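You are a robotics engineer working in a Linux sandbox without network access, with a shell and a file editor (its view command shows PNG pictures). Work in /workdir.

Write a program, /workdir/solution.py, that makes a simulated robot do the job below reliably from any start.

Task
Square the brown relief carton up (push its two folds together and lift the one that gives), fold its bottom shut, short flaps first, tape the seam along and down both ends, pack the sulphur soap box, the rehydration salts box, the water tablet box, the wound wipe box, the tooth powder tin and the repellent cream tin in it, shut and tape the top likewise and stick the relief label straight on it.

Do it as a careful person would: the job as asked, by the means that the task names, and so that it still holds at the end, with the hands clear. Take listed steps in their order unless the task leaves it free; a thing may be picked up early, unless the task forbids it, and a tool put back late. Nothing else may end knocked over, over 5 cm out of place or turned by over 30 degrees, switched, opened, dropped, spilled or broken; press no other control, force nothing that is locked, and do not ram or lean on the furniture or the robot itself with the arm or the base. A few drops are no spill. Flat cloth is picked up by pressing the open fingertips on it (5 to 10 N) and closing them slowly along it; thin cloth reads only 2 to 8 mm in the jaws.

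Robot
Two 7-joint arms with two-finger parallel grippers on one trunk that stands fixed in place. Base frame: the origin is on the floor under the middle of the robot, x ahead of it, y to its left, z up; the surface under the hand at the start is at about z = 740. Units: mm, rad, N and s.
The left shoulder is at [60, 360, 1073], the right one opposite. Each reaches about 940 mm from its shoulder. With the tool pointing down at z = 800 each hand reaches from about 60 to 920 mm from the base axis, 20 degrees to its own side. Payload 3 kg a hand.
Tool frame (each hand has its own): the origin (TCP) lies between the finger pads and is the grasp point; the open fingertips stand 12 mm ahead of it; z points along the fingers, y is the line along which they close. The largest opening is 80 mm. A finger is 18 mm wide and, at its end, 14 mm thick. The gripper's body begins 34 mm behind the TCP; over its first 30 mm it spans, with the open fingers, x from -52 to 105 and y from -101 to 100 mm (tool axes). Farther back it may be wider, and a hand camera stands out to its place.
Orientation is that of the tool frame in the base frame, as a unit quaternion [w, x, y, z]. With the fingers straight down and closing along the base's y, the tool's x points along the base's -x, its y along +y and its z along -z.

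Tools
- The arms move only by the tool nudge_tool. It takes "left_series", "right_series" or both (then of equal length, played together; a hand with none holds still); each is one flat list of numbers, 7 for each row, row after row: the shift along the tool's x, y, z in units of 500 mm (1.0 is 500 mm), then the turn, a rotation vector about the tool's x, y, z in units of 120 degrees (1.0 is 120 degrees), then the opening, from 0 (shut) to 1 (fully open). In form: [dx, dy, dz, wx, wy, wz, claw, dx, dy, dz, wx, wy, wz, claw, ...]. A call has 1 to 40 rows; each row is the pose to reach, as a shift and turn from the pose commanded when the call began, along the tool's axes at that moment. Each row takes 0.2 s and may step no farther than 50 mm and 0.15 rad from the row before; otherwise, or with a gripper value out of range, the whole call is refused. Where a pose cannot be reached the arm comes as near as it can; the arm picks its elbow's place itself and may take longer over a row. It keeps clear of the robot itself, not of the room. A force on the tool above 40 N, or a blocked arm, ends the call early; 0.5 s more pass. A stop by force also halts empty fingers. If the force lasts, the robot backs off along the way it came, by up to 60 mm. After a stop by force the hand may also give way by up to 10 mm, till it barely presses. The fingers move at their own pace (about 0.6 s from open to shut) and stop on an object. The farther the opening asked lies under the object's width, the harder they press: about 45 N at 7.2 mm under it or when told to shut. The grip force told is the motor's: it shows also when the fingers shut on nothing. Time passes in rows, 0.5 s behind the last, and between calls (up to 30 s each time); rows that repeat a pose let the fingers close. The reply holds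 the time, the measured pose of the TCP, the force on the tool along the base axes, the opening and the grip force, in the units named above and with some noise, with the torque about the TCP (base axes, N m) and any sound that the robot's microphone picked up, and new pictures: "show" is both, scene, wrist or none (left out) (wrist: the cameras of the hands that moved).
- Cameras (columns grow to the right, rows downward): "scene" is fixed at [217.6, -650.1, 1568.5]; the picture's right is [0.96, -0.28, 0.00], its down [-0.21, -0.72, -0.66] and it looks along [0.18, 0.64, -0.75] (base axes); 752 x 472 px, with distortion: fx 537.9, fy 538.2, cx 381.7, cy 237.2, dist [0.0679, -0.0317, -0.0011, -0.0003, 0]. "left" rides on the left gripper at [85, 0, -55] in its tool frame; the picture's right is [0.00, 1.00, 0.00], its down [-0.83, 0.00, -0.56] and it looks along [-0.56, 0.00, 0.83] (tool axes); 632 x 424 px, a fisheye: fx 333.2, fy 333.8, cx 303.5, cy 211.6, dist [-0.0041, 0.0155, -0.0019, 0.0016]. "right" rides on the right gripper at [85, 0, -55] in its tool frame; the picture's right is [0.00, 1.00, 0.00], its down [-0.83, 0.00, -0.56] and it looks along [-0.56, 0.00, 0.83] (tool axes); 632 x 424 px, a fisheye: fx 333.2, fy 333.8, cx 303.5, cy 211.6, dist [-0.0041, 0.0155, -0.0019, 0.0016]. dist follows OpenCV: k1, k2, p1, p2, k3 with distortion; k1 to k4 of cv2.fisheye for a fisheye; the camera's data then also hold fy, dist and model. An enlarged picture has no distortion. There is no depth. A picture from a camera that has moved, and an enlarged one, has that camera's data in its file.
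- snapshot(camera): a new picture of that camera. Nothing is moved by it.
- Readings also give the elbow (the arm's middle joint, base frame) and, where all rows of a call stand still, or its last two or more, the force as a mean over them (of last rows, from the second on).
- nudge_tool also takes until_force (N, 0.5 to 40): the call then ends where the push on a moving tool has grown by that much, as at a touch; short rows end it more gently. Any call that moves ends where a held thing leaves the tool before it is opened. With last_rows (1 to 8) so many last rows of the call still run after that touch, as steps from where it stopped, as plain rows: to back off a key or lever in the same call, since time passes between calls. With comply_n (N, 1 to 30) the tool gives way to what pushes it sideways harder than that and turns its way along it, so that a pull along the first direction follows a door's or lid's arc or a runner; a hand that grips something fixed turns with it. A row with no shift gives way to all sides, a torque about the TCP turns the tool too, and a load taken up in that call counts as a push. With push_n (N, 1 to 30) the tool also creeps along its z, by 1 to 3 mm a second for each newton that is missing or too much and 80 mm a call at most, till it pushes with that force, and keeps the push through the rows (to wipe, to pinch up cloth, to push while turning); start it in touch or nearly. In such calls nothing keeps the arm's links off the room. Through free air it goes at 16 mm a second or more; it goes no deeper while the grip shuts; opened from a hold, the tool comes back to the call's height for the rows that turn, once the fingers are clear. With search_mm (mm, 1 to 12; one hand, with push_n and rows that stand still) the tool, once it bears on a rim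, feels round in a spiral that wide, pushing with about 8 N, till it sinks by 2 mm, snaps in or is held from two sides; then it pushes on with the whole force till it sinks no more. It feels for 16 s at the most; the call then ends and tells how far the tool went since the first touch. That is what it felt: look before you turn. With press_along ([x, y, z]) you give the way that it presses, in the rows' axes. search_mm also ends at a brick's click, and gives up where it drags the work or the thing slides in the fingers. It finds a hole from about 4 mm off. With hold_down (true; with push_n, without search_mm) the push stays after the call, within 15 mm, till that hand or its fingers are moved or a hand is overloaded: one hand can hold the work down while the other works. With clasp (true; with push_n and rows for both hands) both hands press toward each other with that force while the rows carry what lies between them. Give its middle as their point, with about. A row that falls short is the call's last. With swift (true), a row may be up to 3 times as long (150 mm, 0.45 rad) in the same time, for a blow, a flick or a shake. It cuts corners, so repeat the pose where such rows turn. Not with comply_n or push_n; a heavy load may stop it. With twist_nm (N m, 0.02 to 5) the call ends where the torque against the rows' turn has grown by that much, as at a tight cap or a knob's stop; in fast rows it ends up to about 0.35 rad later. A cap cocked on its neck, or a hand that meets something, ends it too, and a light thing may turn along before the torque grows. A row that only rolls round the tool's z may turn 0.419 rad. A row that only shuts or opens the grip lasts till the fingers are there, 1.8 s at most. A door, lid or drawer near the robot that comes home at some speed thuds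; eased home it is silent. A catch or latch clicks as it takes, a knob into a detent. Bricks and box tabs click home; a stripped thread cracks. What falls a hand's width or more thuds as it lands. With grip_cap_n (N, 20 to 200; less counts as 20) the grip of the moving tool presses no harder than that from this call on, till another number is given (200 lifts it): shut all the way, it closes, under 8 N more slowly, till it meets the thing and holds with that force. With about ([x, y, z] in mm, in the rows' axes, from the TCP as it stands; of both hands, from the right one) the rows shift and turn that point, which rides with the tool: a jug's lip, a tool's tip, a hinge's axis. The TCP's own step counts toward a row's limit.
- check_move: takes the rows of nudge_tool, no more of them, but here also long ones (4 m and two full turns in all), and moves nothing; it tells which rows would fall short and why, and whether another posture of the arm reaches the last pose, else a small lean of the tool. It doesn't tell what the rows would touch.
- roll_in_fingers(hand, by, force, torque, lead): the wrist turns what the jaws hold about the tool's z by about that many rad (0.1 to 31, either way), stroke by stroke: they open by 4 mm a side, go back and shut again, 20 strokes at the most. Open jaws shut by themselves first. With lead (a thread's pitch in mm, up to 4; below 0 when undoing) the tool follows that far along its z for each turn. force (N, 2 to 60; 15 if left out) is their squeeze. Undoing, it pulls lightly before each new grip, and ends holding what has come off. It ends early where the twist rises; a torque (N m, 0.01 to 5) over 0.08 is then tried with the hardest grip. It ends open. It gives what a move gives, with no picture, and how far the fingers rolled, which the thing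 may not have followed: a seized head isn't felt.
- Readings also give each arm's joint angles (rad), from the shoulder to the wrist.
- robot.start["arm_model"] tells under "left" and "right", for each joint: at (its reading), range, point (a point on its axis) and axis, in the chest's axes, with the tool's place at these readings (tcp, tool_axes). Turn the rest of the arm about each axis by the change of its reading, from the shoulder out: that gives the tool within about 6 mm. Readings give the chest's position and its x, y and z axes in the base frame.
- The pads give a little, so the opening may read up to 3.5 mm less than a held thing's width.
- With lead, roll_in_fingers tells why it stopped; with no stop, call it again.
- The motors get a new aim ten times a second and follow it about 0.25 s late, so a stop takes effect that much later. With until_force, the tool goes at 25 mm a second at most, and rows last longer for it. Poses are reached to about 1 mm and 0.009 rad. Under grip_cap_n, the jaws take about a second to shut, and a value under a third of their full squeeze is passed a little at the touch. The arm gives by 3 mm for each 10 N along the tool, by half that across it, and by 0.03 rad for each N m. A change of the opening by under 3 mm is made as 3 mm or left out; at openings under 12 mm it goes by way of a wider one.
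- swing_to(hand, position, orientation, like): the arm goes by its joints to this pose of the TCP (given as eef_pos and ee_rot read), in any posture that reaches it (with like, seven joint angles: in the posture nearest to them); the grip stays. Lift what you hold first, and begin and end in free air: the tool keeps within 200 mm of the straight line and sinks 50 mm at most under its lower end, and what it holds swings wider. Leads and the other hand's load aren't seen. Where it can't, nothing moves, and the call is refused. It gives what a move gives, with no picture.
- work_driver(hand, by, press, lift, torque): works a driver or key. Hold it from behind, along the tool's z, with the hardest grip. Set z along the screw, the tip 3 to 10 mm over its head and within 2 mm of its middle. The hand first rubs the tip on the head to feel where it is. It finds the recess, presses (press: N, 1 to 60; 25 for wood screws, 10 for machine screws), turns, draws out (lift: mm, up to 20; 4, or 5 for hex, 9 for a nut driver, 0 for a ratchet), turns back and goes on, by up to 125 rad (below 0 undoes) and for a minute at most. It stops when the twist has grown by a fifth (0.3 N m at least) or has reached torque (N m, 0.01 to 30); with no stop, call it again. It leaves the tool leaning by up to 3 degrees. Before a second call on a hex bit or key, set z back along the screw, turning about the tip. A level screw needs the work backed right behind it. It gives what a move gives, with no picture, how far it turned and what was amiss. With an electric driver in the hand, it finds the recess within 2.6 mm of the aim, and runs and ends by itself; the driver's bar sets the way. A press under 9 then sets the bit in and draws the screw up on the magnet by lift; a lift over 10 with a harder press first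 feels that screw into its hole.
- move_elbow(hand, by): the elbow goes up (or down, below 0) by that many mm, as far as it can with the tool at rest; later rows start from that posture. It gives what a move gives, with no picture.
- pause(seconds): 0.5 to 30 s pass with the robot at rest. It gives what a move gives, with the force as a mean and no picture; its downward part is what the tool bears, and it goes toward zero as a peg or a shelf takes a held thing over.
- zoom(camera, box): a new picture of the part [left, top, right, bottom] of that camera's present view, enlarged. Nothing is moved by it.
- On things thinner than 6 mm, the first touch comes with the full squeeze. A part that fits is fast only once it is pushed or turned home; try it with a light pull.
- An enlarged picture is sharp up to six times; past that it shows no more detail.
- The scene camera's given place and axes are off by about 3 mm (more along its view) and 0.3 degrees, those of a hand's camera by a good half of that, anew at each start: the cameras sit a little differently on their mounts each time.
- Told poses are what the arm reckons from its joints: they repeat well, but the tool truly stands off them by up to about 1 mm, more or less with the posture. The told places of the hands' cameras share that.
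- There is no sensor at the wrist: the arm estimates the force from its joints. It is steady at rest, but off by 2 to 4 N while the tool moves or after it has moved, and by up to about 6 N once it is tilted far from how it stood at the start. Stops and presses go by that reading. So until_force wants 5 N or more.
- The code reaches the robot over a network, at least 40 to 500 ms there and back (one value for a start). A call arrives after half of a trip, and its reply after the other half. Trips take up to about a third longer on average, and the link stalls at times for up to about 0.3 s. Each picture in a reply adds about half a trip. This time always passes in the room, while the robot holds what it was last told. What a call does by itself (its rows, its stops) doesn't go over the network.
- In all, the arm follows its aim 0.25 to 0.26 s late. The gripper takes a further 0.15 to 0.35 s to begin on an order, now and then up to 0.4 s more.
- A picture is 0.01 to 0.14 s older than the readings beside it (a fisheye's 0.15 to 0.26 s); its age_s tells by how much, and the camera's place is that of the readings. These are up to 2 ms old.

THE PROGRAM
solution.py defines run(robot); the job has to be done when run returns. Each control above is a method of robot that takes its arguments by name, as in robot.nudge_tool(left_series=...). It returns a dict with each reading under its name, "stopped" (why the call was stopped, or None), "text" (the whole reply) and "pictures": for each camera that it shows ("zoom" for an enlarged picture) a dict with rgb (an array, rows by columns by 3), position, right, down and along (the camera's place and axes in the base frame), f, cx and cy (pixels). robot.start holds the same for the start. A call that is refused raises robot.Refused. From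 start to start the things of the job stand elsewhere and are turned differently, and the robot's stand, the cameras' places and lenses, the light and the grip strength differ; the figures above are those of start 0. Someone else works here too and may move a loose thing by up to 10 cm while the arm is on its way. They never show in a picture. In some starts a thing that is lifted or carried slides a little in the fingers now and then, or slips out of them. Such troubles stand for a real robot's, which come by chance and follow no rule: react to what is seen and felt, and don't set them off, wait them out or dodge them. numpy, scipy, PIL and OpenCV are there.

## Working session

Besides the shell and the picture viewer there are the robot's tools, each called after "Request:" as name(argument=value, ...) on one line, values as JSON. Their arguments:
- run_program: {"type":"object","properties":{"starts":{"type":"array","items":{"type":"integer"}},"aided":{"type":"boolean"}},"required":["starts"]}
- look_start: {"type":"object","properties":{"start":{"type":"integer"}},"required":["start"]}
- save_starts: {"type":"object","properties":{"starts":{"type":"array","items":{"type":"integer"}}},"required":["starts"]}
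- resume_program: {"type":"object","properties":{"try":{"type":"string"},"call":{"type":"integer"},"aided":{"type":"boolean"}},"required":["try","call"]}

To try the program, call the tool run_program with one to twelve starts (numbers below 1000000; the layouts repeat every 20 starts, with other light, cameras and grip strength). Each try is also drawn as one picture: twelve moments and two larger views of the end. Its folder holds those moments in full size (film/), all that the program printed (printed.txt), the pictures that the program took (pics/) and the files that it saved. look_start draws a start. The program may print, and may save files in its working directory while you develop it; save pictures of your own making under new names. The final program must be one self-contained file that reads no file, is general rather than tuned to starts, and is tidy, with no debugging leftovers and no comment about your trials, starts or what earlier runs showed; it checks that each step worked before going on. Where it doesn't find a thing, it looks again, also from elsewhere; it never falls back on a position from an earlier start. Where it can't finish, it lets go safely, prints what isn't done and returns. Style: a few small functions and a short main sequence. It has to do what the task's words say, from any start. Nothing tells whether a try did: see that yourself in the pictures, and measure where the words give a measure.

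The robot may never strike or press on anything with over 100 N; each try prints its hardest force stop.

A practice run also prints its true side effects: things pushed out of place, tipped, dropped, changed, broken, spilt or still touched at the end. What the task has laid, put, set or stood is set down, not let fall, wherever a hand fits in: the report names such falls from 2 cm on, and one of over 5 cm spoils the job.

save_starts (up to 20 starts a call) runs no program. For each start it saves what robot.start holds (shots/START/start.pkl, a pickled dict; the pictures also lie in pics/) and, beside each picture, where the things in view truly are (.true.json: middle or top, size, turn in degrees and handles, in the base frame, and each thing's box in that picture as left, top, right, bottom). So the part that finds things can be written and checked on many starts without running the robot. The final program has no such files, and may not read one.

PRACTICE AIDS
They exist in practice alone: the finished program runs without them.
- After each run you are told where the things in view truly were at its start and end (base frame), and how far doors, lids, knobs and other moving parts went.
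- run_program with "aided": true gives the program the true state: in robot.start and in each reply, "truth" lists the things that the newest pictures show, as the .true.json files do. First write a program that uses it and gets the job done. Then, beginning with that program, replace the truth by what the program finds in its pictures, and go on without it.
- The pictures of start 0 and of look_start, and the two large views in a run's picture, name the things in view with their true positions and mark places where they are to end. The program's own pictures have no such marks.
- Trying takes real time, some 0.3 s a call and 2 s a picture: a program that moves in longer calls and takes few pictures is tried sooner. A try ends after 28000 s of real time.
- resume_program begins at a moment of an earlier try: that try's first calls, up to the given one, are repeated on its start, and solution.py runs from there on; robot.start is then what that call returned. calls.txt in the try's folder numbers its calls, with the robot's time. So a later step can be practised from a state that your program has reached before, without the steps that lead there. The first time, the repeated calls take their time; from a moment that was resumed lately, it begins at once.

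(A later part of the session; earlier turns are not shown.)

```bash
cd /workdir && cat p/b_cam.py
```

```text
# ---------------------------------------------------------------- cameras

BENCH = vec(60, 74, 82)
# hue, its tolerance and the least saturation
COLOURS = {"bench": (199, 15, 0.1), "card": (31, 12, 0.3), "red": (1, 12, 0.25), "yellow": (50, 9, 0.3),
           "orange": (24, 8, 0.4), "blue": (226, 12, 0.28), "green": (115, 40, 0.2), "purple": (278, 35, 0.2)}


def camera_pose(target, yaw, tilt, distance):
    """Hand pose whose camera has the target clear of the fingers; tilt 0 looks straight down."""
    R = rot(Z, yaw) @ rot(Y, 24 - tilt) @ down(0)
    return target - R @ (vec(85, 0, -55) + distance * vec(-sin(24), 0, cos(24))), R, 80


def project(pic, points):
    """Pixels of base points in a hand camera's picture."""
    c = (points - pic["position"]) @ pic["axes"].T
    r = np.hypot(c[..., :1], c[..., 1:2]) + 1e-9
    t = np.arctan2(r, c[..., 2:])
    xy = c[..., :2] / r * t * np.polyval([*pic["dist"][::-1], 1], t * t)
    return xy * [pic["f"], pic["fy"]] + [pic["cx"], pic["cy"]]


def sample(pic, points):
    """Hue, saturation and value that a picture shows at an array of base points."""
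    u, v = np.float32(project(pic, points)).transpose(2, 0, 1)
    return cv2.split(cv2.cvtColor(cv2.remap(pic["rgb"], u, v, cv2.INTER_LINEAR), cv2.COLOR_RGB2HSV))


class View:
    """The part of a picture around a point, cast on a plane that is level or faces the camera."""

    def __init__(self, pic, centre, half, n=320, level=False):
        self.eye, self.centre, self.n, self.scale = pic["position"], centre, n, n / 2 / half
        self.normal = Z if level else unit(centre - self.eye)
        ex = unit(np.cross(Y, self.normal))
        self.axes = np.array([ex, np.cross(self.normal, ex)])
        self.points = centre + (np.mgrid[:n, :n].T - n / 2) / self.scale @ self.axes
        self.hue, self.sat, self.val = sample(pic, self.points)
        u, v = project(pic, self.points).transpose(2, 0, 1)
        past_fingers = (v < pic["cy"] + 68) | (abs(u - pic["cx"]) < 1.3 * pic["opening"])
        self.seen = (self.val > 0) & past_fingers & (v < pic["cy"] + 170)

    def has(self, colour):
        if colour == "white":
            return self.seen & (self.sat < 0.22) & (self.val > 105)
        hue, within, sat = COLOURS[colour]
        return self.seen & (abs(wrap(self.hue - hue)) < within) & (self.sat > sat) & (self.val > (18 if colour == "card" else 30))

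    def score(self, colour, glossy=False):
        """Positive where the colour is, negative where it surely is not."""
        own = self.has(colour) | glossy & self.seen & (self.val > 150) & ~self.has("card")
        return cv2.GaussianBlur(np.float32(np.select([own, self.has("bench"), self.seen], [1, -1, -0.25])), (0, 0), 1)

    def cover(self, solids):
        """The outline of convex solids, each given by its corners, as a mask."""
        mask = np.zeros((self.n, self.n), np.uint8)
        for corners in solids:
            ray = corners - self.eye
            hit = self.eye + ray * ((self.centre - self.eye) @ self.normal / (ray @ self.normal))[:, None]
            pixels = (hit - self.centre) @ self.axes.T * self.scale + self.n / 2
            cv2.fillConvexPoly(mask, cv2.convexHull(np.int32(np.clip(pixels, -9e3, 9e3) * 16)), 1, shift=4)
        return mask


def colour_gain(pic, target):
    """What takes a camera's colour cast out, judged by the blue bench."""
    view = View(pic, target + 100 * X, 100, level=True)
    rgb = cv2.cvtColor(cv2.merge([view.hue, view.sat, view.val]), cv2.COLOR_HSV2RGB)
    return BENCH / np.median(rgb[view.seen & (abs(view.hue - 200) < 30) & (view.sat > 0.1) & (view.val > 35)], axis=0)


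def calibrate(arms, targets, height=490):
    """Turns each camera half round on the spot; how the picture shifts tells how it is off its told aim."""
    def turned(yaws):
        return {h: [camera_pose(targets[h], -s * yaw, 0, height) for yaw in yaws] for h, s in HANDS}

    def tint(pic, target, half):
        view = View(pic, target, half, 2 * half, level=True)
        return cv2.GaussianBlur(view.sat * np.minimum(view.val, 80) * cos(view.hue - 20), (0, 0), 1.5)

    for (h, _), pic in zip(HANDS, arms.look(**turned((0, 60, 120, 180)))):
        arms.gain[h] = colour_gain(pic, targets[h])
    backward = [arms.picture(h) for h, _ in HANDS]
    for (h, _), first, second in zip(HANDS, arms.look(**turned((120, 60, 0))), backward):
        match = cv2.matchTemplate(tint(second, targets[h], 180), tint(first, targets[h], 150), cv2.TM_CCOEFF_NORMED)
        _, best, _, at = cv2.minMaxLoc(match)
        short('  cal',h,round(best,3),vec(*at)-30,arms.gain[h].round(2))
        if best > 0.8:
            arms.squint[h] = first["axes"] @ np.cross(-Z, (vec(*at, 30) - 30) / 2 / height)
    return [arms.picture(h) for h, _ in HANDS]


def block(place, x, y, z):
    return place.points([(a, b, c) for a in x for b in y for c in z])


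def disc(place, radius, z):
    return place.points([(radius * cos(t), radius * sin(t), c) for t in range(0, 360, 20) for c in z])


def plan(pics, z=0):
    """Views of the whole work area at a height above the bench, 4 mm to a pixel."""
    return [View(pic, vec(550, -250, TABLE + z), 800, 400, level=True) for pic in pics]


def spread(mask, size):
    return cv2.blur(np.float32(mask), (size // 4, size // 4))


def seek(pics, z, heat, allowed):
    """The allowed x, y at a height where heat(view) is greatest."""
    views = plan(pics, z)
    points = views[0].points
    total = sum(heat(view) for view in views) * allowed(points)
    return points.reshape(-1, 3)[total.argmax(), :2]


def fit(pics, colour, shape, guesses, steps, glossy=False):
    """Moves shape(place, *rest) till its outline matches; gives the place, the rest and the match (0 to 1)."""
    def masks(v):
        solids = shape(Place(*v[:3]), *v[3:])
        return [view.cover(solids) for view in views]

    def loss(v):
        return -sum(cv2.sumElems(score * mask)[0] for score, mask in zip(scores, masks(v)))

    corners = np.vstack([c for g in guesses for c in shape(Place(*g[:3]), *g[3:])])
    middle = (corners.min(0) + corners.max(0)) / 2
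    views = [View(pic, middle, 1.2 * np.linalg.norm(corners - middle, axis=1).max() + 30) for pic in pics]
    scores = [view.score(colour, glossy) for view in views]
    v = np.array(min(guesses, key=loss), float)
    for size in (1, 0.5, 0.2):
        options = {"initial_simplex": np.vstack([v, v + size * np.diag(steps)]), "xatol": 0.2, "fatol": 5}
        v = minimize(loss, v, method="Nelder-Mead", options=options).x
    inside = np.concatenate([score[mask > 0] for score, mask in zip(scores, masks(v))])
    DBG.append((views, scores, shape(Place(*v[:3]), *v[3:])))
    return Place(*v[:3]), v[3:], (inside > 0).sum() / (1 + max((inside != 0).sum(), inside.size / 3))
DBG = []
```

```bash
cd /workdir && cat p/c_things.py
```

```text
# ---------------------------------------------------------------- the things and their shapes

LONG, WIDE = 111.0, 97.0        # half the carton's outer length and width
FLAP = 95.0
RIM, UPTURNED = 94.0, 186.5     # height of the upper creases, upright and bottom up
FLOOR = 8.0
SEAM = 33                       # the seam's heading at which the right arm can tape it

# colour, size; then row, column and height of its place in the carton, and the hand's lean there
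GOODS = {"sulphur soap box": ("yellow", (78, 48, 28), 1, 1, 0, 15),
         "water tablet box": ("blue", (70, 42, 24), -1, 1, 0, 16),
         "rehydration salts box": ("orange", (72, 48, 32), -1, -1, 0, 8),
         "wound wipe box": ("green", (66, 50, 30), 1, -1, 0, 10),
         "tooth powder tin": ("red", (46, 46, 34), -1, 1, 24, 3),
         "repellent cream tin": ("purple", (50, 50, 28), 1, 1, 28, 3)}


def flat_shape(place):
    """The flat carton; its place is the middle of the long wall that lies underneath."""
    return [block(place, (-141, 141), (-301, 111), (0, 12))]


def tube_shape(place, corner):
    """The opened carton on that wall, with the angle that the next wall makes with the bench."""
    return [place.points([(x, y - s * cos(corner), 1 + s * sin(corner))
                          for x in (-141, 141) for y in (-LONG, LONG) for s in (0, 2 * WIDE - 1)])]


def box_shape(crease):
    """The standing carton with its shear and the angles of the left, near, right and far flap."""
    def shape(place, shear, *flaps):
        solids = [block(Place(0, 0, 0), (-LONG, LONG), (-WIDE, WIDE), (0, crease))]
        for side, phi in zip((0, 90, 180, 270), np.clip(flaps, -120, 90)):
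            a, b = (WIDE, LONG) if side % 180 else (LONG, WIDE)
            solids.append(Place(0, 0, side).points([(x, b - s * sin(phi), crease + s * cos(phi) + 2)
                                                    for x in (3 - a, a - 3) for s in (0, FLAP - 2)]))
        return [place.points(c - TABLE * Z + np.outer(c[:, 1], X) * sin(shear)) for c in solids]
    return shape


def gun_shape(place):
    """The red parts of the tape gun: handle and hub."""
    return [block(place, (-153, -26), (-32, -7), (17, 42)), disc(place.moved(34, 8), 37, (56,))]


def label_shape(z):
    return lambda place: [block(place, (-55, 55), (-45.5, 45.5), (z,))]


def good_shape(size):
    l, w, h = size
    return lambda place: [disc(place, l / 2, (0, h)) if l == w else block(place, (-l / 2, l / 2), (-w / 2, w / 2), (0, h))]


def near(place, radius):
    return lambda points: np.linalg.norm((points - place.o)[..., :2], axis=-1) < radius


def find_flat(pics, allowed):
    middle = seek(pics, 5, lambda view: spread(view.has("card"), 280), allowed)
    guesses = [(*Place(*middle, yaw)(0, 95, 0)[:2], yaw) for yaw in range(-60, 61, 15)]
    place, _, match = fit(pics, "card", flat_shape, guesses, (20, 20, 8))
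    return place if match > 0.85 else None


def find_gun(pics, allowed):
    hub = seek(pics, 56, lambda view: spread(view.has("red"), 70), allowed)
    guesses = [(*Place(*hub, yaw)(-34, -8, 0)[:2], yaw) for yaw in range(-90, 91, 10)]
    place, _, match = fit(pics, "red", gun_shape, guesses, (8, 8, 5))
    return place if match > 0.75 else None


def find_label(pics, allowed):
    middle = seek(pics, 75, lambda v: spread(v.has("white"), 90) * spread(v.seen & (v.val < 55), 150), allowed)
    place, _, match = fit(pics, "white", label_shape(75), [(*middle, yaw) for yaw in range(-40, 41, 10)], (8, 8, 5))
    return place if match > 0.6 else None


def find_good(pics, allowed, name):
    colour, size = GOODS[name][:2]
    middle = seek(pics, size[2], lambda view: spread(view.has(colour) + 0.2 * view.has("white"), 48), allowed)
    guesses = [(*middle, yaw) for yaw in range(0, 180, 15)]
    place, _, match = fit(pics, colour, good_shape(size), guesses, (6, 6, 10), glossy=True)
    return place if match > 0.6 else None


def search(arms, hand, place, find, *what):
    """Looks for a thing around a place, from one side after another."""
    tilt = np.interp(reach(hand, place.o), (350, 700), (5, 30))
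    for turn, distance in ((0, 400), (-50, 450), (40, 520)):
        pose = camera_pose(place.o, easy_yaw(hand, place.o) + 45 * dict(HANDS)[hand] + turn, tilt, distance)
        pics = arms.look(**{hand: travel(arms, hand, pose)})
        found = find(pics, near(place, distance / 2), *what)
        if found:
            return found
    raise Trouble(f"nothing found by {find.__name__} {' '.join(what)}")


def view_pose(box, hand):
    return camera_pose(box(0, 0, 110), -55 if hand == "left" else 90, 38, 520)


def carton_views(arms, box):
    """Pictures of the carton from either side."""
    return arms.look(**{h: [arms.raised(h, 350), view_pose(box, h)] for h, _ in HANDS})


def find_box(arms, box, crease, flaps, pics=None):
    """Measures the standing carton; gives its place and the angles of its flaps."""
    pics = pics or carton_views(arms, box)
    guesses = [(*box(dx, dy, 0)[:2], box.yaw + turn, 0, *flaps)
               for dx in (-50, 0, 50) for dy in (-50, 0, 50) for turn in (-15, 0, 15)]
    place, rest, match = fit(pics, "card", box_shape(crease), guesses, (15, 15, 6, 4, 15, 15, 15, 15))
    if match < 0.8:
        raise Trouble("the carton does not stand as it should")
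    return place, rest[1:]


# ---------------------------------------------------------------- the bench

def hand_points(pose):
    """Points on the underside of a hand."""
    p, R, opening = pose
    fingers = [(x, s * (opening / 2 + t), z) for x in (-9, 9) for s in (-1, 1)
               for z, t in ((12, 0), (12, 14), (-10, 18), (-34, 26))]
    body = [(x, y, -34) for x in (-31, 31) for y in np.linspace(-101, 101, 9)]
    camera = [(x, y, z) for x, z in ((65, -34), (105, -34), (-52, -44)) for y in (-25, 25)]
    return p + np.array(fingers + body + camera) @ R.T


def room(points, blocks):
    """Least distance of the points from blocks (place, size) that stand on the bench."""
    return min(((abs(place.local(points)) - vec(*size) * [.5, .5, 1]).max(1)).min() for place, size in blocks)


class Bench:
    """Where everything lies at the start, and the places chosen to work at."""

    def __init__(self, arms):
        pics = calibrate(arms, {"left": vec(430, 160, TABLE), "right": vec(430, -490, TABLE)})
        self.find_edges(pics)
        pics += arms.look(left=camera_pose(vec(self.front + 300, self.left - 150, TABLE), 0, 24, 560),
                          right=camera_pose(vec(self.front + 300, self.left - 720, TABLE), 0, 24, 560))
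        self.find_things(arms, pics[::2], pics[1::2])
        self.choose_places(pics[1::2])

    def find_edges(self, pics):
        views = plan(pics)
        blue = cv2.erode(np.uint8(sum(view.has("bench") for view in views) > 0), np.ones((5, 5))) > 0
        low, high = np.percentile(views[0].points[blue], (0.2, 99.8), axis=0)
        self.front, self.right, self.left = low[0] - 6, low[1] - 6, high[1] + 6

    def holds(self, points):
        x, y = points[..., 0], points[..., 1]
        return (x > self.front + 10) & (x < self.front + 480) & (y > self.right) & (y < self.left)

    def find_things(self, arms, left, right):
        def beside(low, high):
            return lambda p: self.holds(p) & (self.flat.local(p)[..., 1] > low) & (self.flat.local(p)[..., 1] < high)

        middle = Place(self.front + 200, (self.left + self.right) / 2, 0)
        self.flat = find_flat(left + right, self.holds) or search(arms, "right", middle, find_flat)
        self.gun = find_gun(right, beside(-900, -300)) or search(arms, "right", self.flat.moved(0, -420), find_gun)
        self.label = find_label(left, beside(115, 450)) or search(arms, "left", self.flat.moved(90, 200), find_label)
        self.feeder = [(self.label.moved(28), (120, 118, 76)), (self.label, (110, 91, 76))]
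        self.goods = {name: find_good(left, lambda p: beside(115, 900)(p) & ~near(self.label, 70)(p), name)
                      or search(arms, "left", self.label.moved(-60, 150), find_good, name) for name in GOODS}

    def blocks(self, but=None):
        return self.feeder + [(place, GOODS[name][1]) for name, place in self.goods.items() if name != but]

    def taken(self):
        """The room that the carton takes, flat, while it is opened and standing."""
        return [(place.moved(0, -95), (290, 480, 30)) for place in (self.flat, self.opening)] + [
            (self.spot, OPEN_CARTON), (Place(*self.spot.o[:2], 0), (300, 300, 30))]

    def choose_places(self, pics):
        self.opening = Place(max(self.front + 115, 390), self.label.o[1] - 170, 0)
        while room(np.vstack([hand_points(self.opening.tips((0, 133, 1), down(-90), 45)),
                              block(self.opening, (-141, 141), (110,), (0,))]), self.blocks()) < 15:
            self.opening = self.opening.moved(0, -5)
        self.park = Place(self.front + 200, max(self.opening.o[1] - 510, self.right + 75), 0)
        leaflet = np.vstack([v.points[cv2.erode(np.uint8(v.seen & (v.sat < 0.2) & (v.val > 70)), np.ones((4, 4))) > 0]
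                             for v in plan(pics)] + [vec(999, self.label.o[1] - 170, 0)])
        self.back = leaflet[(leaflet[:, 0] > self.front + 330) & (abs(leaflet[:, 1] - self.label.o[1] + 170) < 60), 0].min()
        self.spot = max((Place(self.front + dx, self.label.o[1] - dy, SEAM)
                         for dx in range(110, 290, 10) for dy in range(150, 340, 10)), key=self.worth)

    def worth(self, box):
        """How well a place suits the work on the standing carton."""
        feeder = np.vstack([block(p, (-l / 2, l / 2), (-w / 2, w / 2), (0,)) for p, (l, w, _) in self.feeder])
        margins = (770 - reach("left", box.o),
                   reach("right", box(-355, 0, 0)) - 125,
                   room(feeder, [(box, (250, 390, 99)), (box.moved(190), (140, 110, 99))]),
                   self.back - 195 - box.o[0], box.o[0] - self.front - 120)
        goods = room(np.array([place.o for place in self.goods.values()]), [(box, (226, 366, 99))])
        return 3 * min(*margins, 0) + min(*margins, 30) + min(goods, 70) / 2
```

```bash
cd /workdir && cat p/d_carton.py
```

```text
# ---------------------------------------------------------------- setting the carton up

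def drag_flat(arms, flat, to):
    """Slides the flat carton under two fingertips to where both hands have room."""
    for _ in range(4):
        flat = search(arms, "right", flat.moved(0, -95), find_flat)
        if np.linalg.norm(flat.o - to.o) < 14 and abs(flat.yaw) < 4:
            return flat
        a, b = flat(0, -95, 0), to(0, -95, 0)
        way = [Place(*(a + t * (b - a))[:2], flat.yaw * (1 - t * t)).tips((0, 0, 8), down(0), 80)
               for t in np.linspace(0, 1, 8)]
        arms.go(right=[lifted(way[0], 100), lifted(way[0], 12)])
        arms.press("right", [STILL] * 12, -Z, 8)
        arms.press("right", [lifted(pose, arms.aim["right"][0][2] - pose[0][2]) for pose in way], -Z, 8, step=10)
        flat = to
    raise Trouble("the flat carton would not slide")


def at_folds(flat, left, right, z):
    return {"left": (flat(0, left, z), flat.R @ down(-90), 45), "right": (flat(0, right, z), flat.R @ down(90), 45)}


def lifting(flat, angle):
    """The left hand stops one fold while the right one pushes the other up on its arc."""
    right = at_folds(flat, 0, -105.5 - 0.38 * angle - 190 * cos(angle), max(16, 7 + 190 * sin(angle)))["right"]
    return dict(at_folds(flat, 119, 0, 14.5), right=right)


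def squeezing(flat, angle):
    """Both hands at the folds while the carton stands on the crease between them."""
    rise = np.degrees(np.arctan2(190 * sin(angle), 220 + 190 * cos(angle))) - 11
    lean, y = 0.3 * max(0, angle - 75), -110 - 0.35 * (angle - 30)
    left = vec(0, y + 220 * cos(rise) + 9 * cos(lean), 14 + 220 * sin(rise) - 9 * sin(lean))
    right = vec(0, y - 190 * cos(angle - rise) - 9 * cos(lean / 2), 7 + 190 * sin(angle - rise) - 9 * sin(lean / 2))
    return {"left": (flat(*left), flat.R @ rot(X, -lean) @ down(-90), 45),
            "right": (flat(*right), flat.R @ rot(X, lean / 2) @ down(90), 45)}


def square_up(arms, flat):
    """Pushes the two folds together and on past square, so that the carton stays open."""
    arms.both([at_folds(flat, 133, -323, z) for z in (220, 40)])
    arms.both([at_folds(flat, 133, -323, 16)], step=10)
    arms.both([lifting(flat, 2)], step=3)
    arms.both([lifting(flat, angle) for angle in range(4, 31, 2)] + [squeezing(flat, angle) for angle in range(35, 124, 4)])
    arms.wait(30)
    arms.both([squeezing(flat, angle) for angle in range(118, 85, -4)])
    arms.go(left=arms.shifted("left", vec(0, 60, 60)), right=arms.shifted("right", vec(0, -40, 60)))
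    guesses = [(*flat(0, dy, 0)[:2], flat.yaw, 85) for dy in range(-120, 1, 20)]
    tube, (corner,), match = fit(carton_views(arms, flat.moved(0, -70)), "card", tube_shape, guesses, (15, 15, 5, 8))
    if match < 0.85 or not 68 < corner < 112:
        raise Trouble("the carton did not stay square")
    return tube.moved(0, -135 / np.tan(np.radians(corner)))


def clasp(box, half, z, roll=0, steep=False):
    """The right fingertips lie flat on one wall and turn it; a left fingertip is its pivot."""
    pitch, side, drop = (35, 10, 13) if steep else (12, 13, 9)
    return {"left": box.tips((-13, half + 9 * sin(pitch) + 14 * sin(side), z - drop),
                             rot(Z, -side) @ rot(X, pitch - 90) @ down(90), 0),
            "right": box.tips((0, -half, z), rot(Y, roll) @ rot(X, 90) @ down(-90), 60)}


def tumble(arms, box, to, half, heights, angle):
    """Lifts the carton between both hands and turns its near side up by the angle."""
    above = clasp(box, half + 70, 350, -angle)
    arms.swing("left", above["left"], [.5, .3, .3, 2.2, 2.3, .6, .4])
    arms.swing("right", above["right"], [.5, .4, -.7, 1.9, .9, 2, .4 - np.radians(angle)])
    arms.both([above, clasp(box, half + 30, heights[0], -angle)])
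    arms.both([clasp(box, half - 6, heights[0], -angle)], step=5)
    if (arms.force("left") - arms.force("right")) @ box.R[:, 1] < 12:
        raise Trouble("the carton is not between the hands")
    low = heights[1] < 120
    arms.both([clasp(b, half - 6, 195, roll) for b, roll in ((box, -angle), (to, -angle * 0.75), (to, -angle / 2), (to, 0))]
              + [clasp(to, half - 6, max(120, heights[1] + 10), 0, steep) for steep in (False, low)], step=15)
    arms.both([clasp(to, half - 6, heights[1] - 2, 0, low)], step=5)
    arms.both([clasp(to, half + 20, heights[1], 0, low)], step=8)
    arms.both([clasp(to, half + 70, 350, 0, low)])
    arms.swing("right", view_pose(to, "right"), [.3, -.5, -.4, 2.2, 0, 1.5, -1.6])
    arms.swing("left", view_pose(to, "left"), [.8, -.5, .1, 2.2, 0, 1.2, 0])


def stand_bottom_up(arms, tube, spot):
    tumble(arms, tube, Place(spot.o[0] + 39, spot.o[1], 0), LONG, (135, 141), 90)
    return find_box(arms, Place(*spot.o[:2], 90), UPTURNED, (0, 0, 0, 0))[0]


def tuck_short_flaps(arms, box):
    """Folds the bottom's short flaps far in, so that they spring back no more than to level."""
    def pushing(phi, lean, reach=42, out=0):
        poses = {}
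        for h, s in HANDS:
            R = rot(X, -s * lean) @ down(0)
            at = vec(24, s * (LONG + 2 + out - reach * sin(phi)), UPTURNED + reach * cos(phi)) - s * 14 * R[:, 1]
            poses[h] = box.moved(turn=-90).tips(at, R, 0)
        return poses

    way = [pushing(phi, np.interp(phi, (0, 66, 110, 125, 155), (75, 35, 35, 32, 14))) for phi in range(0, 156, 5)]
    arms.both([pushing(0, 40, 150, 60), pushing(0, 75, 42, 40)] + way[::3] + way[-1:])
    arms.wait(30)
    arms.both(way[:11:-3] + [pushing(30, 45, 60), pushing(0, 30, 150, 60)])


def steer(arms, box, to):
    """Pinches the left flap and slides the upturned carton to a place."""
    def pinching(t, up, opening):
        place = Place(*(box.o + t * (to.o - box.o))[:2], box.yaw + t * (to.yaw - box.yaw))
        return place(0, WIDE - 1, UPTURNED + 75 + up), place.R @ down(0), opening

    arms.go(left=arms.shifted("left", vec(0, 100, 0)), right=pinching(0, 110, 60))
    arms.go(right=pinching(0, 0, 60), step=20)
    if arms.grip("right") < 0.8:
        raise Trouble("the flap was not between the fingers")
    arms.go(right=[pinching(t, 1, 0) for t in np.linspace(0, 1, 12)])
    arms.open("right", 60)
    arms.go(right=pinching(1, 80, 60))


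def on_flap(box, side, crease, phi, reach=58, lean=25, out=0, skew=0):
    """The fingertips on the outside of a flap that is folded in by phi; side 0 is the left wall."""
    R = rot(X, -lean)
    at = vec(0, (LONG if side % 180 else WIDE) + out - reach * sin(phi) + 3 * cos(phi),
             crease + reach * cos(phi) + 5 * sin(phi)) + np.clip(90 - phi - lean, -9, 9) * R[:, 1]
    return box.moved(turn=side).tips(at, rot(Y, skew) @ R @ down(-90), 0 if skew else 50)


def on_long_flaps(box, crease, *how):
    return {"left": on_flap(box, 0, crease, *how), "right": on_flap(box, 180, crease, *how)}


def crease_long_flaps(arms, box, crease):
    """Keeps the long flaps down till their creases have set and lets them go; gives the carton's place."""
    arms.wait(30)
    arms.both([on_long_flaps(box, crease, *how) for how in ((70,), (45,), (30, 80), (0, 170, 10, 40))])
    box, flaps = find_box(arms, box, crease, (55, 90, 55, 90))
    if min(flaps[::2]) < 35:
        raise Trouble("the long flaps did not stay folded")
    return box


def fold_bottom(arms, box, spot):
    tuck_short_flaps(arms, box)
    box, _ = find_box(arms, box, UPTURNED, (0, 90, 0, 90))
    steer(arms, box, spot)
    box, _ = find_box(arms, spot, UPTURNED, (0, 90, 0, 90))
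    arms.both([on_long_flaps(box, UPTURNED, *how) for how in ((0, 170, 10, 40), (0, 62, 25, 30))])
    arms.both([on_long_flaps(box, UPTURNED, phi) for phi in (*range(0, 91, 10), 93)])
    return crease_long_flaps(arms, box, UPTURNED)


def turn_upright(arms, box):
    """Turns the carton over and bends its long flaps out of the hand's way."""
    def splaying(phi, up=0):
        return {h: box.tips((0, s * (85 + 70 * sin(phi)), RIM + 2 + 70 * cos(phi) + up),
                            rot(X, -s * 8) @ down(-s * 90), 50) for h, s in HANDS}

    tumble(arms, box, box, WIDE, (117, 72), 180)
    box, _ = find_box(arms, box, RIM, (0, 0, 0, 0))
    arms.both([splaying(-7, 150), splaying(-7, 50)])
    arms.both([splaying(phi) for phi in (-7, *range(0, 101, 10))], step=15)
    arms.wait(25)
    arms.both([splaying(70), splaying(40), splaying(40, 100)])
    return find_box(arms, box, RIM, (-62, 0, -62, 0))[0]


def fold_top(arms, box):
    """Folds the short flaps, and holds them down while the long ones follow."""
    def on_short_flaps(phi, out=0, up=0):
        return {h: lifted(on_flap(box, -s * 90, RIM, phi, 60 - phi / 9, lean, out, -12), up)
                for (h, s), lean in zip(HANDS, (8, 0))}

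    def fold(hand, side):
        outside = on_flap(box, side, RIM, -65, 85, out=20)
        arms.go(**{hand: [lifted(outside, 100), outside] + [
            on_flap(box, side, RIM, phi, np.interp(phi, (-65, 0), (85, 60)), np.interp(phi, (0, 40), (25, 38)))
            for phi in (-65, *range(-60, 20, 10), *range(20, 90, 4))]})

    arms.both([on_short_flaps(0, 15, 90), on_short_flaps(0, 15)] + [on_short_flaps(phi) for phi in (*range(0, 91, 10), 96)])
    arms.wait(15)
    arms.both([on_short_flaps(70), on_short_flaps(45), on_short_flaps(45, 20, 70)])
    R = rot(X, 10) @ down(90)
    arms.go(left=box.tips((0, 230, 260), down(-90)))
    arms.go(right=[box.tips((0, -45, 230), R, 80), box.tips((0, -45, 150), R)])
    arms.go(right=box.tips((0, -45, 85), R), step=8)
    arms.press("right", [STILL] * 10, -Z, 10, hold_down=True)
    fold("left", 0)
    arms.press("left", [STILL] * 15, -Z, 15, hold_down=True)
    arms.go(right=[box.tips((0, -55, 130), R), box.tips((0, -70, 220), R)])
    fold("right", 180)
    arms.go(right=on_flap(box, 180, RIM, 92, 60, 38))
    return crease_long_flaps(arms, box, RIM)
```

```bash
cd /workdir && cat p/e_tape.py p/g_label.py
```

```text
# ---------------------------------------------------------------- taping

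ROLLER = vec(139, -52, 30)                  # in the gun's frame: nose, roll side, up
GUN_GRIP = vec(-45, -19.5, 30), rot(Y, -18) @ down(0)


def gun_grip(gun, up=0, opening=None):
    return gun(*GUN_GRIP[0]) + up * Z, gun.R @ GUN_GRIP[1], opening


def take_gun(arms, gun):
    """Picks the gun up by its handle; gives the place where it lay."""
    for _ in range(4):
        gun, afar = search(arms, "right", gun, find_gun), [arms.picture("right")]
        close = arms.look(right=[gun_grip(gun, 200, 60), gun_grip(gun, 70)])
        seen = find_gun(close, near(gun, 150))
        if not seen or np.linalg.norm(seen.o - gun.o) > 15:
            continue
        gun = find_gun(afar + close, near(gun, 150)) or seen
        arms.go(right=[gun_grip(gun, 45), gun_grip(gun)], step=15)
        if 19 < arms.grip("right") < 27:
            arms.go(right=gun_grip(gun, 30), step=10)
            return gun
        arms.open("right", 60)
    raise Trouble("the tape gun could not be picked up")


def lay_gun(arms, gun):
    arms.go(right=gun_grip(gun, 20), step=25)
    arms.go(right=gun_grip(gun, 1), step=5)
    arms.open("right", 60)
    arms.go(right=gun_grip(gun, 150))


def roller_at(box, x, z, tilt, y=0):
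    """Hand pose that puts the roller over the seam; the handle leans by tilt toward -x."""
    nose, side = vec(sin(tilt), 0, -cos(tilt)), vec(cos(tilt), 0, sin(tilt))
    R = box.R @ np.column_stack([nose, side, np.cross(nose, side)])
    return box(x, y, z) + R @ (GUN_GRIP[0] - ROLLER), R @ GUN_GRIP[1], None


def hold(arms, box, at, R, opening):
    """The left fingertips come down on the carton's top and stay pressing."""
    arms.go(left=box.tips(at + Z * 5, R, opening), step=15)
    arms.press("left", [STILL] * 8, -Z, 14, hold_down=True)


def flatten(arms, box, top):
    """The right hand pushes both long flaps down; the left one takes over, leaning clear of the tape's way."""
    R, S = rot(Y, 20) @ down(180), rot(Z, -52) @ rot(Y, -30) @ down(0)
    arms.go(right=[box.tips((65, -60, top + 170), R, 80), box.tips((65, 0, top + 90), R)],
            left=[box.tips((-72, 150, top + 200), S, 80), box.tips((-72, 90, top + 160), S)])
    arms.go(right=box.tips((65, 0, top + 3), R), step=12)
    arms.go(left=[box.tips((-72, 0, top + 70), S), box.tips((-72, 0, top + 30), S)])
    hold(arms, box, vec(-72, 0, top + 2), S, 80)
    arms.go(right=[box.tips((75, 0, top + 50), R), box.tips((75, -120, top + 150), R)])


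def stroke(arms, box, top):
    """Rolls the tape up the far end, along the seam and down the near end, and cuts it.

    On the ends the gun gives in the fingers, so the roller is led ever deeper to keep it pressing."""
    def move(*way, step=12):
        arms.go(right=[roller_at(box, x, top + z, *rest) for x, z, *rest in way], step=step)

    def roll(z, *xs):
        arms.press("right", [roller_at(box, x, top + z, 3) for x in xs], -Z, 8, step=8)
        return z + (arms.aim["right"][0] - roller_at(box, xs[-1], top + z, 3)[0])[2]

    arms.go(right=arms.raised("right", 280))
    arms.swing("right", roller_at(box, 20, 290, 0, -200), [-.8, .7, .6, 1.3, .6, 2.1, 1])
    move((135, 50, 0, -60), (135, 30, 0), (135, -55, 0), step=30)
    move((124, -55, 0), (119, -55, 0), (112, -4, 0), (111, 8, 0), (106, 13, 0), (102, 14, 3), step=6)
    z = roll(14, *[102] * 6, 50)
    arms.go(left=[arms.shifted("left", 30 * Z), arms.shifted("left", box.R @ vec(35, 170, 100))])
    z = roll(z, -60)
    R = rot(X, -20) @ down(-90)
    arms.go(left=[box.tips((85, 150, top + 70), R, 30), box.tips((80, 30, top + 40), R)])
    hold(arms, box, vec(80, 30, top + 3), R, 30)
    z = roll(z, -104)
    move((-104, z + 6, 3), (-104, z + 6, 62))
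    move((-106, z - 1, 62), *[(-111 - 11 * sin(t), (z - 2) * cos(t), 62) for t in (0, 30, 60, 90)], (-108, -52, 62))
    for tilt in (50, 46, 43, 40, 37):
        move((-108, -52, tilt), (-108, -52, tilt))
        if arms.heard("snap"):
            break
    move((-140, -48, 42), (-150, 30, 20), step=15)
    arms.go(left=[box.tips((80, 40, top + 50), R), box.tips((60, 200, top + 120), R)])
    move((-60, 40, 0, -200), step=40)


def tape_seen(pics, box, top):
    """The share of the far end, the seam and the near end on which the tape's redder colour shows."""
    def taped(pic, points):
        hue, saturation, _ = sample(pic, box.points([points + y * Y for y in (-48, -45, -42, -9, -6, -3, 6, 9, 12, 45, 48, 51)]))
        red = (saturation * (1 - wrap(hue) / 60)).reshape(4, 3, -1).mean(1)
        return np.minimum(red[1], red[2]) > (red[0] + red[3]) / 2 + 0.04

    tail = [vec(0, 0, top - z) for z in range(10, 40, 3)]
    seam = np.array([(x, 0, top) for x in range(-100, 101, 5)])
    return (taped(pics[0], tail + LONG * X).mean(), (taped(pics[0], seam) | taped(pics[1], seam)).mean(),
            taped(pics[1], tail - LONG * X).mean())


def tape_shut(arms, box, crease, gun, gun_to):
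    """Tapes the seam and lays the gun down; gives the carton's place."""
    flatten(arms, box, crease + 3)
    pics = arms.look(right=camera_pose(box(0, 0, crease), 130, 0, 340)) + arms.look(right=view_pose(box, "right"))
    box, _ = find_box(arms, box, crease, (90, 90, 90, 90), pics)
    take_gun(arms, gun)
    stroke(arms, box.moved(0, 5), crease + 3)
    arms.go(right=gun_grip(gun_to, 200))
    lay_gun(arms, gun_to)
    pics = arms.look(**{h: [arms.raised(h, 350), camera_pose(box(s * 90, 0, crease - 30), box.yaw - 50 - s * 88, 42, 400)]
                        for h, s in HANDS})
    box, flaps = find_box(arms, box, crease, (90, 90, 90, 90), pics)
    short('  tape',tape_seen(pics, box, crease + 3))
    if min(tape_seen(pics, box, crease + 3)) < 0.8:
        raise Trouble("the tape does not lie as it should")
    return box

# ---------------------------------------------------------------- labelling

TOP = RIM + 2.5


def pinch(label, x, z, pitch, opening=None):
    """Left hand pose at the label's near end, one finger above it and one below."""
    return label.tips((x, 0, z), rot(Y, pitch - 90) @ down(-90), opening)


def turn_shut_carton(arms, box, by):
    """A fingertip on each long wall turns the carton clockwise."""
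    def pushers(turn, gap, z):
        b = box.moved(turn=turn)
        return {h: b.tips((s * 75, s * (WIDE + 9 + gap), z), rot(X, -s * 10) @ down(-s * 90), 0) for h, s in HANDS}

    arms.both([pushers(0, 25, 220), pushers(0, 12, 68)])
    arms.both([pushers(turn, 0, 68) for turn in np.linspace(0, by, 15)], step=10)
    arms.both([pushers(by, 12, 68), pushers(by, 25, 220)])
    return find_box(arms, box.moved(turn=by), RIM, (90, 90, 90, 90))[0]


def take_label(arms, label):
    label = search(arms, "left", label, find_label)
    arms.go(left=[label.tips((-100, 0, 250), down(-90), 44), pinch(label, -80, 150, 40), pinch(label, -60, 84, 40)])
    arms.go(left=pinch(label, -38, 84, 40), step=8)
    arms.go(left=pinch(label, -38, 90, 40, 20), step=8)
    arms.grip("left")
    arms.go(left=[pinch(label, -35, 105, 40), pinch(label, -25, 135, 40), pinch(label, -25, 190, 40)], step=6)


def lay_label(arms, label):
    """Lays the label's far end down, holds it there and lets the rest follow."""
    R = rot(Y, 28) @ down(180)
    arms.go(left=pinch(label, -6, TOP + 130, 42), right=label.tips((60, -300, 280), down(180), 50))
    arms.go(left=pinch(label, -6, TOP + 85, 42))
    arms.go(left=[pinch(label, x, TOP + z, 42) for x, z in ((-6, 72), (-20, 52), (-31, 28))], step=4)
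    arms.go(right=[label.tips((70, -60, TOP + 130), R), label.tips((40, 0, TOP + 30), R)])
    arms.go(right=label.tips((38, 0, TOP + 8), R), step=8)
    arms.press("right", [STILL] * 8, -Z, 8, hold_down=True)
    arms.open("left", 20)
    arms.go(left=pinch(label, -60, TOP + 42, 42), step=3)
    arms.go(left=[pinch(label, -110, TOP + 110, 42), pinch(label.moved(0, 200), -60, TOP + 200, 42)])
    for x in (40, 15, -15, -42):
        arms.go(right=[arms.shifted("right", 15 * Z), label.tips((x, 0, TOP + 15), down(180), 44),
                       label.tips((x, 0, TOP + 3), down(180))], step=15)
        arms.press("right", [STILL] * 8, -Z, 10)


def stick_label(arms, bench, box):
    box = turn_shut_carton(arms, box, -55)
    take_label(arms, bench.label)
    lay_label(arms, box.moved(0, 46))
    label, _, match = fit(carton_views(arms, box), "white", label_shape(TOP), [(*box(0, 46, 0)[:2], box.yaw)], (10, 10, 6))
    if match < 0.6 or abs(label.yaw - box.yaw) > 6:
        raise Trouble("the label is not straight on the carton")
```

```bash
cd /workdir && cat p/f_pack.py; cat p/z_dev.py src/full.py; cat mk.sh res.sh S.sh L.sh
```

```text
# ---------------------------------------------------------------- packing

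DEPTH = 14.0                    # how far the fingertips reach down a thing's sides
CARRY = 240.0
OPEN_CARTON = (226, 360, 190)   # the room that it takes with its flaps
COLUMN = Place(*SHOULDER["left"], 0), (200, 200, 400)


def easy_yaw(hand, p):
    """The yaw of a hand pointing down at p that leaves its wrist in mid-range."""
    x, y = p[:2] - SHOULDER[hand]
    return np.degrees(np.arctan2(y, x)) - 45 * dict(HANDS)[hand]


def twist(hand, pose):
    return wrap(np.degrees(np.arctan2(-pose[1][0, 1], pose[1][1, 1])) - easy_yaw(hand, pose[0]))


def travel(arms, hand, pose):
    """A way for the hand over everything on the bench to a pose."""
    def between(t):
        at = p + t * (q - p)
        at[:2] += unit(at[:2] - SHOULDER[hand]) * max(0, 345 - reach(hand, at))
        return at, down(easy_yaw(hand, at) + a + t * (b - a)), pose[2]

    p, q = arms.raised(hand, CARRY)[0], vec(*pose[0][:2], max(pose[0][2], TABLE + CARRY))
    a, b = twist(hand, arms.aim[hand]), twist(hand, pose)
    return [(p, None, None), between(1 / 3), between(2 / 3), (q, *pose[1:]), pose]


def rest(arms, hand):
    arms.go(**{hand: travel(arms, hand, (vec(450, 540 * dict(HANDS)[hand], 1100), down(0), 80))}, slack=80)


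def hand_for(place):
    return "left" if reach("left", place.o) > 330 else "right"


def grasps(size, plain):
    """Ways to hold a thing, in its own frame. A plain one is upright, central and across its width."""
    is_round = size[0] == size[1]
    for turn in range(0, 360, 15 if is_round else 180 if plain else 90):
        along, across = size[:2] if turn % 180 == 0 else size[1::-1]
        shifts = (0,) if plain or is_round else (0, -along / 4, along / 4)
        leans = [(0, 0)] if plain else product((0, -25, 25), (0, -14, 14))
        for shift, (pitch, roll) in product(shifts, leans):
            if across < 73:
                yield (vec(shift * cos(turn), shift * sin(turn), size[2] - DEPTH + abs(roll) / 7),
                       rot(Z, turn) @ rot(Y, pitch) @ rot(X, roll) @ down(0), min(80, across + 20))


def ease(hand, pose, blocks):
    """The room round a hand, less a little for a twisted wrist and for leaning."""
    points, turn = hand_points(pose), abs(twist(hand, pose))
    free = min(room(points, blocks), 4 * (points[:, 2].min() - TABLE), 16)
    cramped = turn > 150 or not 325 < reach(hand, pose[0] - 250 * pose[1][:, 2]) < 790
    return free - 99 * cramped - turn / 60 - 8 * abs(pose[1][2, 1]) - abs(pose[1][2, 0])


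def best_grasp(place, size, blocks, plain):
    options = [(ease(hand_for(place), place.tips(*grasp), blocks), grasp) for grasp in grasps(size, plain)]
    return max(options, key=lambda option: option[0])


def choose_grasp(place, size, blocks):
    """A plain grasp where there is room for one, else the roomiest; and whether it is plain."""
    (free, plain), (most, other) = (best_grasp(place, size, blocks, plain) for plain in (True, False))
    return (plain, True) if free > min(4, most - 2) else (other, False)


def grab(arms, bench, name, obstacles):
    """Looks for one of the goods and grips it; gives the hand, the grasp and whether that is plain."""
    size, blocks = GOODS[name][1], bench.blocks(name) + obstacles
    for _ in range(6):
        was = bench.goods[name]
        hand = hand_for(was)
        for other in SHOULDER:
            if other != hand and abs(arms.aim[other][0][1]) < 520:
                rest(arms, other)
        grasp, plain = choose_grasp(was, size, blocks)
        place = find_good(arms.look(**{hand: travel(arms, hand, lifted(was.tips(*grasp), 90))}), near(was, 60), name)
        if not place or np.linalg.norm(place.o - was.o) > 20:
            bench.goods[name] = search(arms, hand, was, find_good, name)
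            continue
        turn = 0 if size[0] == size[1] else wrap(place.yaw - was.yaw, 180)
        bench.goods[name] = place = Place(*place.o[:2], was.yaw + turn)
        pose = place.tips(*grasp)
        if room(hand_points(pose), blocks) < min(3, room(hand_points(was.tips(*grasp)), blocks) - 1):
            continue
        arms.go(**{hand: [lifted(pose, 90), lifted(pose, DEPTH + 12)]})
        if not arms.go(**{hand: pose}, step=5, until_force=10) and arms.grip(hand, 20) > size[1] - 6:
            return hand, grasp, plain
        arms.open(hand, pose[2])
    raise Trouble(f"the {name} could not be picked up")


def free_place(bench, name, hand, grasp, blocks):
    """A place nearby where a thing can be set down as it is held and then gripped plainly."""
    def worth(to):
        free = min(ease(hand, to.tips(*grasp), blocks), room(good_shape(size)(to)[0], blocks),
                   best_grasp(to, size, blocks, True)[0])
        return min(free, 12) - np.linalg.norm(to.o - place.o) / 100

    size, place = GOODS[name][1], bench.goods[name]
    spots = [Place(bench.front + dx, y, yaw) for dx in range(55, 380, 30)
             for y in np.arange(bench.left - 55, bench.label.o[1] - 60, -30) for yaw in range(0, 360, 45)]
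    return max((to for to in spots if 340 < reach(hand, to.o) < 740 and room(to.o[None], blocks) > 40), key=worth)


def set_aside(arms, bench, name, hand, grasp, obstacles):
    """Puts the held thing down where the hand has room."""
    to = free_place(bench, name, hand, grasp, bench.blocks(name) + obstacles)
    arms.go(**{hand: travel(arms, hand, lifted(to.tips(*grasp[:2], 0), 15))})
    arms.go(**{hand: lifted(to.tips(*grasp[:2]), -1)}, step=4)
    arms.open(hand, grasp[2])
    arms.go(**{hand: arms.raised(hand, CARRY)})
    bench.goods[name] = to


def in_the_way(bench, name):
    place, carton = bench.goods[name], [(bench.spot, OPEN_CARTON)]
    return near(bench.spot, 200)(place.o) or best_grasp(place, GOODS[name][1], carton, True)[0] < 6


def make_room(arms, bench):
    """Moves the goods that lie too near to where the carton is going to stand."""
    for name in GOODS:
        if in_the_way(bench, name):
            hand, grasp, _ = grab(arms, bench, name, [COLUMN])
            set_aside(arms, bench, name, hand, grasp, [COLUMN, *bench.taken()])


def stow(arms, hand, box, name):
    """Sets the held thing down in its place in the carton."""
    _, (_, width, height), row, column, z, lean = GOODS[name]
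    R = rot(X, column * lean) @ down(0 if row > 0 else -180)
    at = vec(row * 45, column * (45 - (height - DEPTH) * sin(lean)), FLOOR + z + height - DEPTH + width / 2 * sin(lean))
    arms.go(**{hand: travel(arms, hand, box.tips(at + 30 * Z, R, 0))})
    arms.go(**{hand: box.tips(at - 4 * Z, R)}, step=3, until_force=6)
    arms.open(hand, width + 10)
    arms.go(**{hand: box.tips(vec(*at[:2], CARRY), R)})


def next_good(bench, obstacles):
    """The boxes come before the tins, and among them the one with the most room."""
    return max([name for name in bench.goods if "box" in name] or bench.goods,
               key=lambda name: best_grasp(bench.goods[name], GOODS[name][1], bench.blocks(name) + obstacles, True)[0])


def pack(arms, bench, box):
    obstacles = [COLUMN, (box, OPEN_CARTON)]
    for _ in range(20):
        name = next_good(bench, obstacles)
        hand, grasp, plain = grab(arms, bench, name, obstacles)
        if plain:
            stow(arms, hand, box, name)
            del bench.goods[name]
        else:
            set_aside(arms, bench, name, hand, grasp, obstacles)
        if not bench.goods:
            return find_box(arms, box, RIM, (-62, 0, -62, 0))[0]
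    raise Trouble("the goods could not all be packed")


# ======== dev harness
import json, builtins, pickle
def log(*a):
    with open('log.txt','a') as f: f.write(' '.join(str(x) for x in a)+'\n')
def short(*a):
    log(*a)
    with open('short.txt','a') as f: f.write(' '.join(str(x) for x in a)+'\n')
SPY=[]; ARMS=[]
class Spy:
    def __init__(s,r): s.r=r; s.start=r.start; s.Refused=r.Refused; s.n=N0; s.truth={}; s.new={}; s.take(r.start); SPY.append(s)
    def take(s,o):
        s.new={t['name']:t for t in o.get('truth',[]) or []}; s.truth.update(s.new)
    def __getattr__(s,k):
        def f(**kw):
            try: o=getattr(s.r,k)(**kw)
            except s.r.Refused as e:
                short('REFUSED',s.n+1,k,kw.get('hand'),str(e)[:200]); raise
            s.n+=1
            if o.get('pictures'): s.take(o)
            hs=[h for h in('left','right') if h+'_series' in kw or kw.get('hand')==h]
            if k in('nudge_tool','swing_to','move_elbow'):
                (short if o['stopped'] and 'as was asked' not in o['stopped'] else log)(f"{s.n}[{o['time']:.0f}]{'S' if k=='swing_to' else ''}"+''.join(f" {h[0]}{np.round(o[h+'_eef_pos']).astype(int).tolist()} F{np.round(o[h+'_force']).astype(int).tolist()}"+(f" w{o[h+'_grip_width']}" if o[h+'_grip_force']>2 else '')+(f" q{np.round(o[h+'_joint angles'],1).tolist()}" if not QUIET else '') for h in hs).replace(', ',','),(o['stopped'] or '')[8:130])
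            ex=[l for l in o['text'].split('\n') if not l.startswith(('left_','right_','time','chest','left joints','right joints','stops so far','stopped in'))]
            if ex and k not in('zoom','snapshot'): short(f'   {s.n} TEXT',str(ex)[:200])
            return o
        return f
def P(p): return f"({p.o[0]:.0f},{p.o[1]:.0f},{p.yaw:.1f})" if p else 'None'
def dump(b):
    short('edges',*np.round([b.front,b.right,b.left,b.back]),'open',P(b.opening),'park',P(b.park),'spot',P(b.spot),'worth %.0f'%b.worth(b.spot))
    json.dump(SPY[0].truth,open('truth.json','w')); pickle.dump(({**ARMS[0].squint,'gain':ARMS[0].gain},{k:(v.o[0],v.o[1],v.yaw) for k,v in vars(b).items() if isinstance(v,Place)},{k:(v.o[0],v.o[1],v.yaw) for k,v in b.goods.items()},[b.front,b.right,b.left,b.back]),open('bench.pkl','wb'))
def tr(new,*more):
    out=[]
    for n,t in new.items():
        if n=='brown relief carton' and 'carton' in more: out.append(f"C{t['centre']} y{t['yaw']} t{t['tilt']}")
        elif n.endswith('inside') and 'carton' in more: out.append(f"I{t['top']}")
        elif 'now' in t and 'carton' in more:
            if abs(t['now'])>1.5: out.append(f"{''.join(w[0] if w!='back' else 'k' for w in n[20:].split())} {t['now']:.0f}")
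        elif 'now' not in t and 'carton' not in n and any(m in n for m in more): out.append(f"{t.get('centre')} y{t.get('yaw')} t{t.get('tilt')}")
    return ' '.join(sorted(out)).replace('.0','').replace(', ',',')
def T(a,*more):
    a.robot.snapshot(camera='scene'); short('   T',tr(SPY[0].new,*more))
_fit=fit
def fit(pics,colour,shape,guesses,steps,glossy=False):
    r=_fit(pics,colour,shape,guesses,steps,glossy)
    key={'card':'carton','white':'relief label','yellow':'soap','blue':'water','orange':'salts','green':'wipe','purple':'repellent','red':'tooth' if glossy else 'gun'}[colour]
    short(f'  fit@{SPY[0].n}',key,P(r[0]),np.round(r[1]).astype(int).tolist() or '','%.2f'%r[2],'|',tr(SPY[0].new,key))
    views,scores,solids=DBG.pop(); ims=[]
    for v in views:
        im=np.uint8(np.clip(cv2.cvtColor(cv2.merge([v.hue,v.sat,v.val]),cv2.COLOR_HSV2BGR),0,255))
        cv2.drawContours(im,cv2.findContours(v.cover(solids),cv2.RETR_LIST,cv2.CHAIN_APPROX_NONE)[0],-1,(255,0,255),1); ims.append(im)
    cv2.imwrite(f'fit_{SPY[0].n:03d}_{key.split()[-1]}.jpg',np.hstack(ims))
    return r
def traced(name):
    f=globals()[name]
    def g(*a,**k):
        short(f'> {name} @{SPY[0].n}',*[x for x in a if isinstance(x,str)]); return f(*a,**k)
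    globals()[name]=g
for _n in 'take_gun lay_gun drag_flat square_up tumble tuck_short_flaps steer crease_long_flaps flatten stroke turn_upright grab set_aside stow fold_top turn_shut_carton take_label lay_label'.split():
    if _n in globals(): traced(_n)
def peek(a,cam,box):
    return a.robot.zoom(camera=cam,box=box)['pictures']['zoom']
def run(robot):
    a=Arms(Spy(robot)); ARMS.append(a)
    for h,_ in HANDS:
        a.aim[h]=(*a.pose(h),0 if a.now[h+'_grip_force']>5 else min(80,a.width(h)))
    try: main(a)
    except Trouble as e:
        import traceback; short('TROUBLE',SPY[0].n,e,[f.name+':%d'%f.lineno for f in traceback.extract_tb(e.__traceback__) if f.name not in('g','run','main','go','both')]); robot.snapshot(camera='scene')
    except Exception as e:
        import traceback; short(traceback.format_exc()[-500:]); robot.snapshot(camera='scene')

def restore(a,run):
    sq,pl,goods,e=pickle.load(open(run,'rb')) if isinstance(run,str) else pickle.loads(run)
    a.gain=sq.pop('gain',a.gain); a.squint=sq; b=Bench.__new__(Bench)
    for k,v in pl.items(): setattr(b,k,Place(*v))
    b.goods={k:Place(*v) for k,v in goods.items()}; b.front,b.right,b.left,b.back=e
    b.feeder=[(b.label.moved(28), (120, 118, 76)), (b.label, (110, 91, 76))]
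    return b
def CK(a,**ways):
    rows=a.rows({h:w if isinstance(w,list) else [w] for h,w in ways.items()},40)[:40]
    o=a.robot.r.check_move(**{h+'_series':a.series(h,rows) for h in ways})
    return f'{len(rows)} rows: '+' '.join(o['text'].split('\n'))[:170]
def J(a): short('  J',*[np.round(a.now[h+'_joint angles'],2).tolist() for h,_ in HANDS],a.now['left_elbow'],a.now['right_elbow'])
def main(a):
    b=Bench(a); dump(b)
    make_room(a,b)
    gun=take_gun(a,b.gun); lay_gun(a,b.park); T(a,'gun')
    flat=drag_flat(a,b.flat,b.opening)
    tube=square_up(a,flat)
    box=stand_bottom_up(a,tube,b.spot)
    box=fold_bottom(a,box,b.spot)
    box=tape_shut(a,box,UPTURNED,b.park,b.park)
    box=turn_upright(a,box)
    box=pack(a,b,box)
    box=fold_top(a,box)
    box=tape_shut(a,box,RIM,b.park,gun)
    stick_label(a,b,box)
    log('DONE')
#!/bin/bash
# mk.sh N0 : dev build
cd /workdir; (cat p/[a-y]_*.py; echo; echo "N0=${1:-0}; QUIET=${2:-0}"; cat p/z_dev.py src/e.py) > solution.py; python3 -m py_compile solution.py
#!/bin/bash
# res.sh RUN N0 [QUIET] : dev build with the bench of RUN; src/e.py uses B(a)
cd /workdir; (cat p/[a-y]_*.py; echo; echo "N0=${2:-0}; QUIET=${3:-0}"; python3 -c "
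import glob;print('BENCHPK=',repr(open(glob.glob('/workdir/runs/$1*/bench.pkl')[0],'rb').read()))"; echo "def B(a): return restore(a,BENCHPK)"; cat p/z_dev.py src/e.py) > solution.py; python3 -m py_compile solution.py
#!/bin/bash
# S.sh [run number] [tail]: short logs
n=${1:-$(ls /workdir/runs | tail -1 | cut -c1-3)}
for d in /workdir/runs/${n}_*; do echo "## $d"; tail -n ${2:-200} $d/short.txt | cut -c1-${3:-220}; done
#!/bin/bash
d=$(ls -d /workdir/runs/* | tail -1); echo $d; cat $d/log.txt | cut -c1-${1:-260}
```

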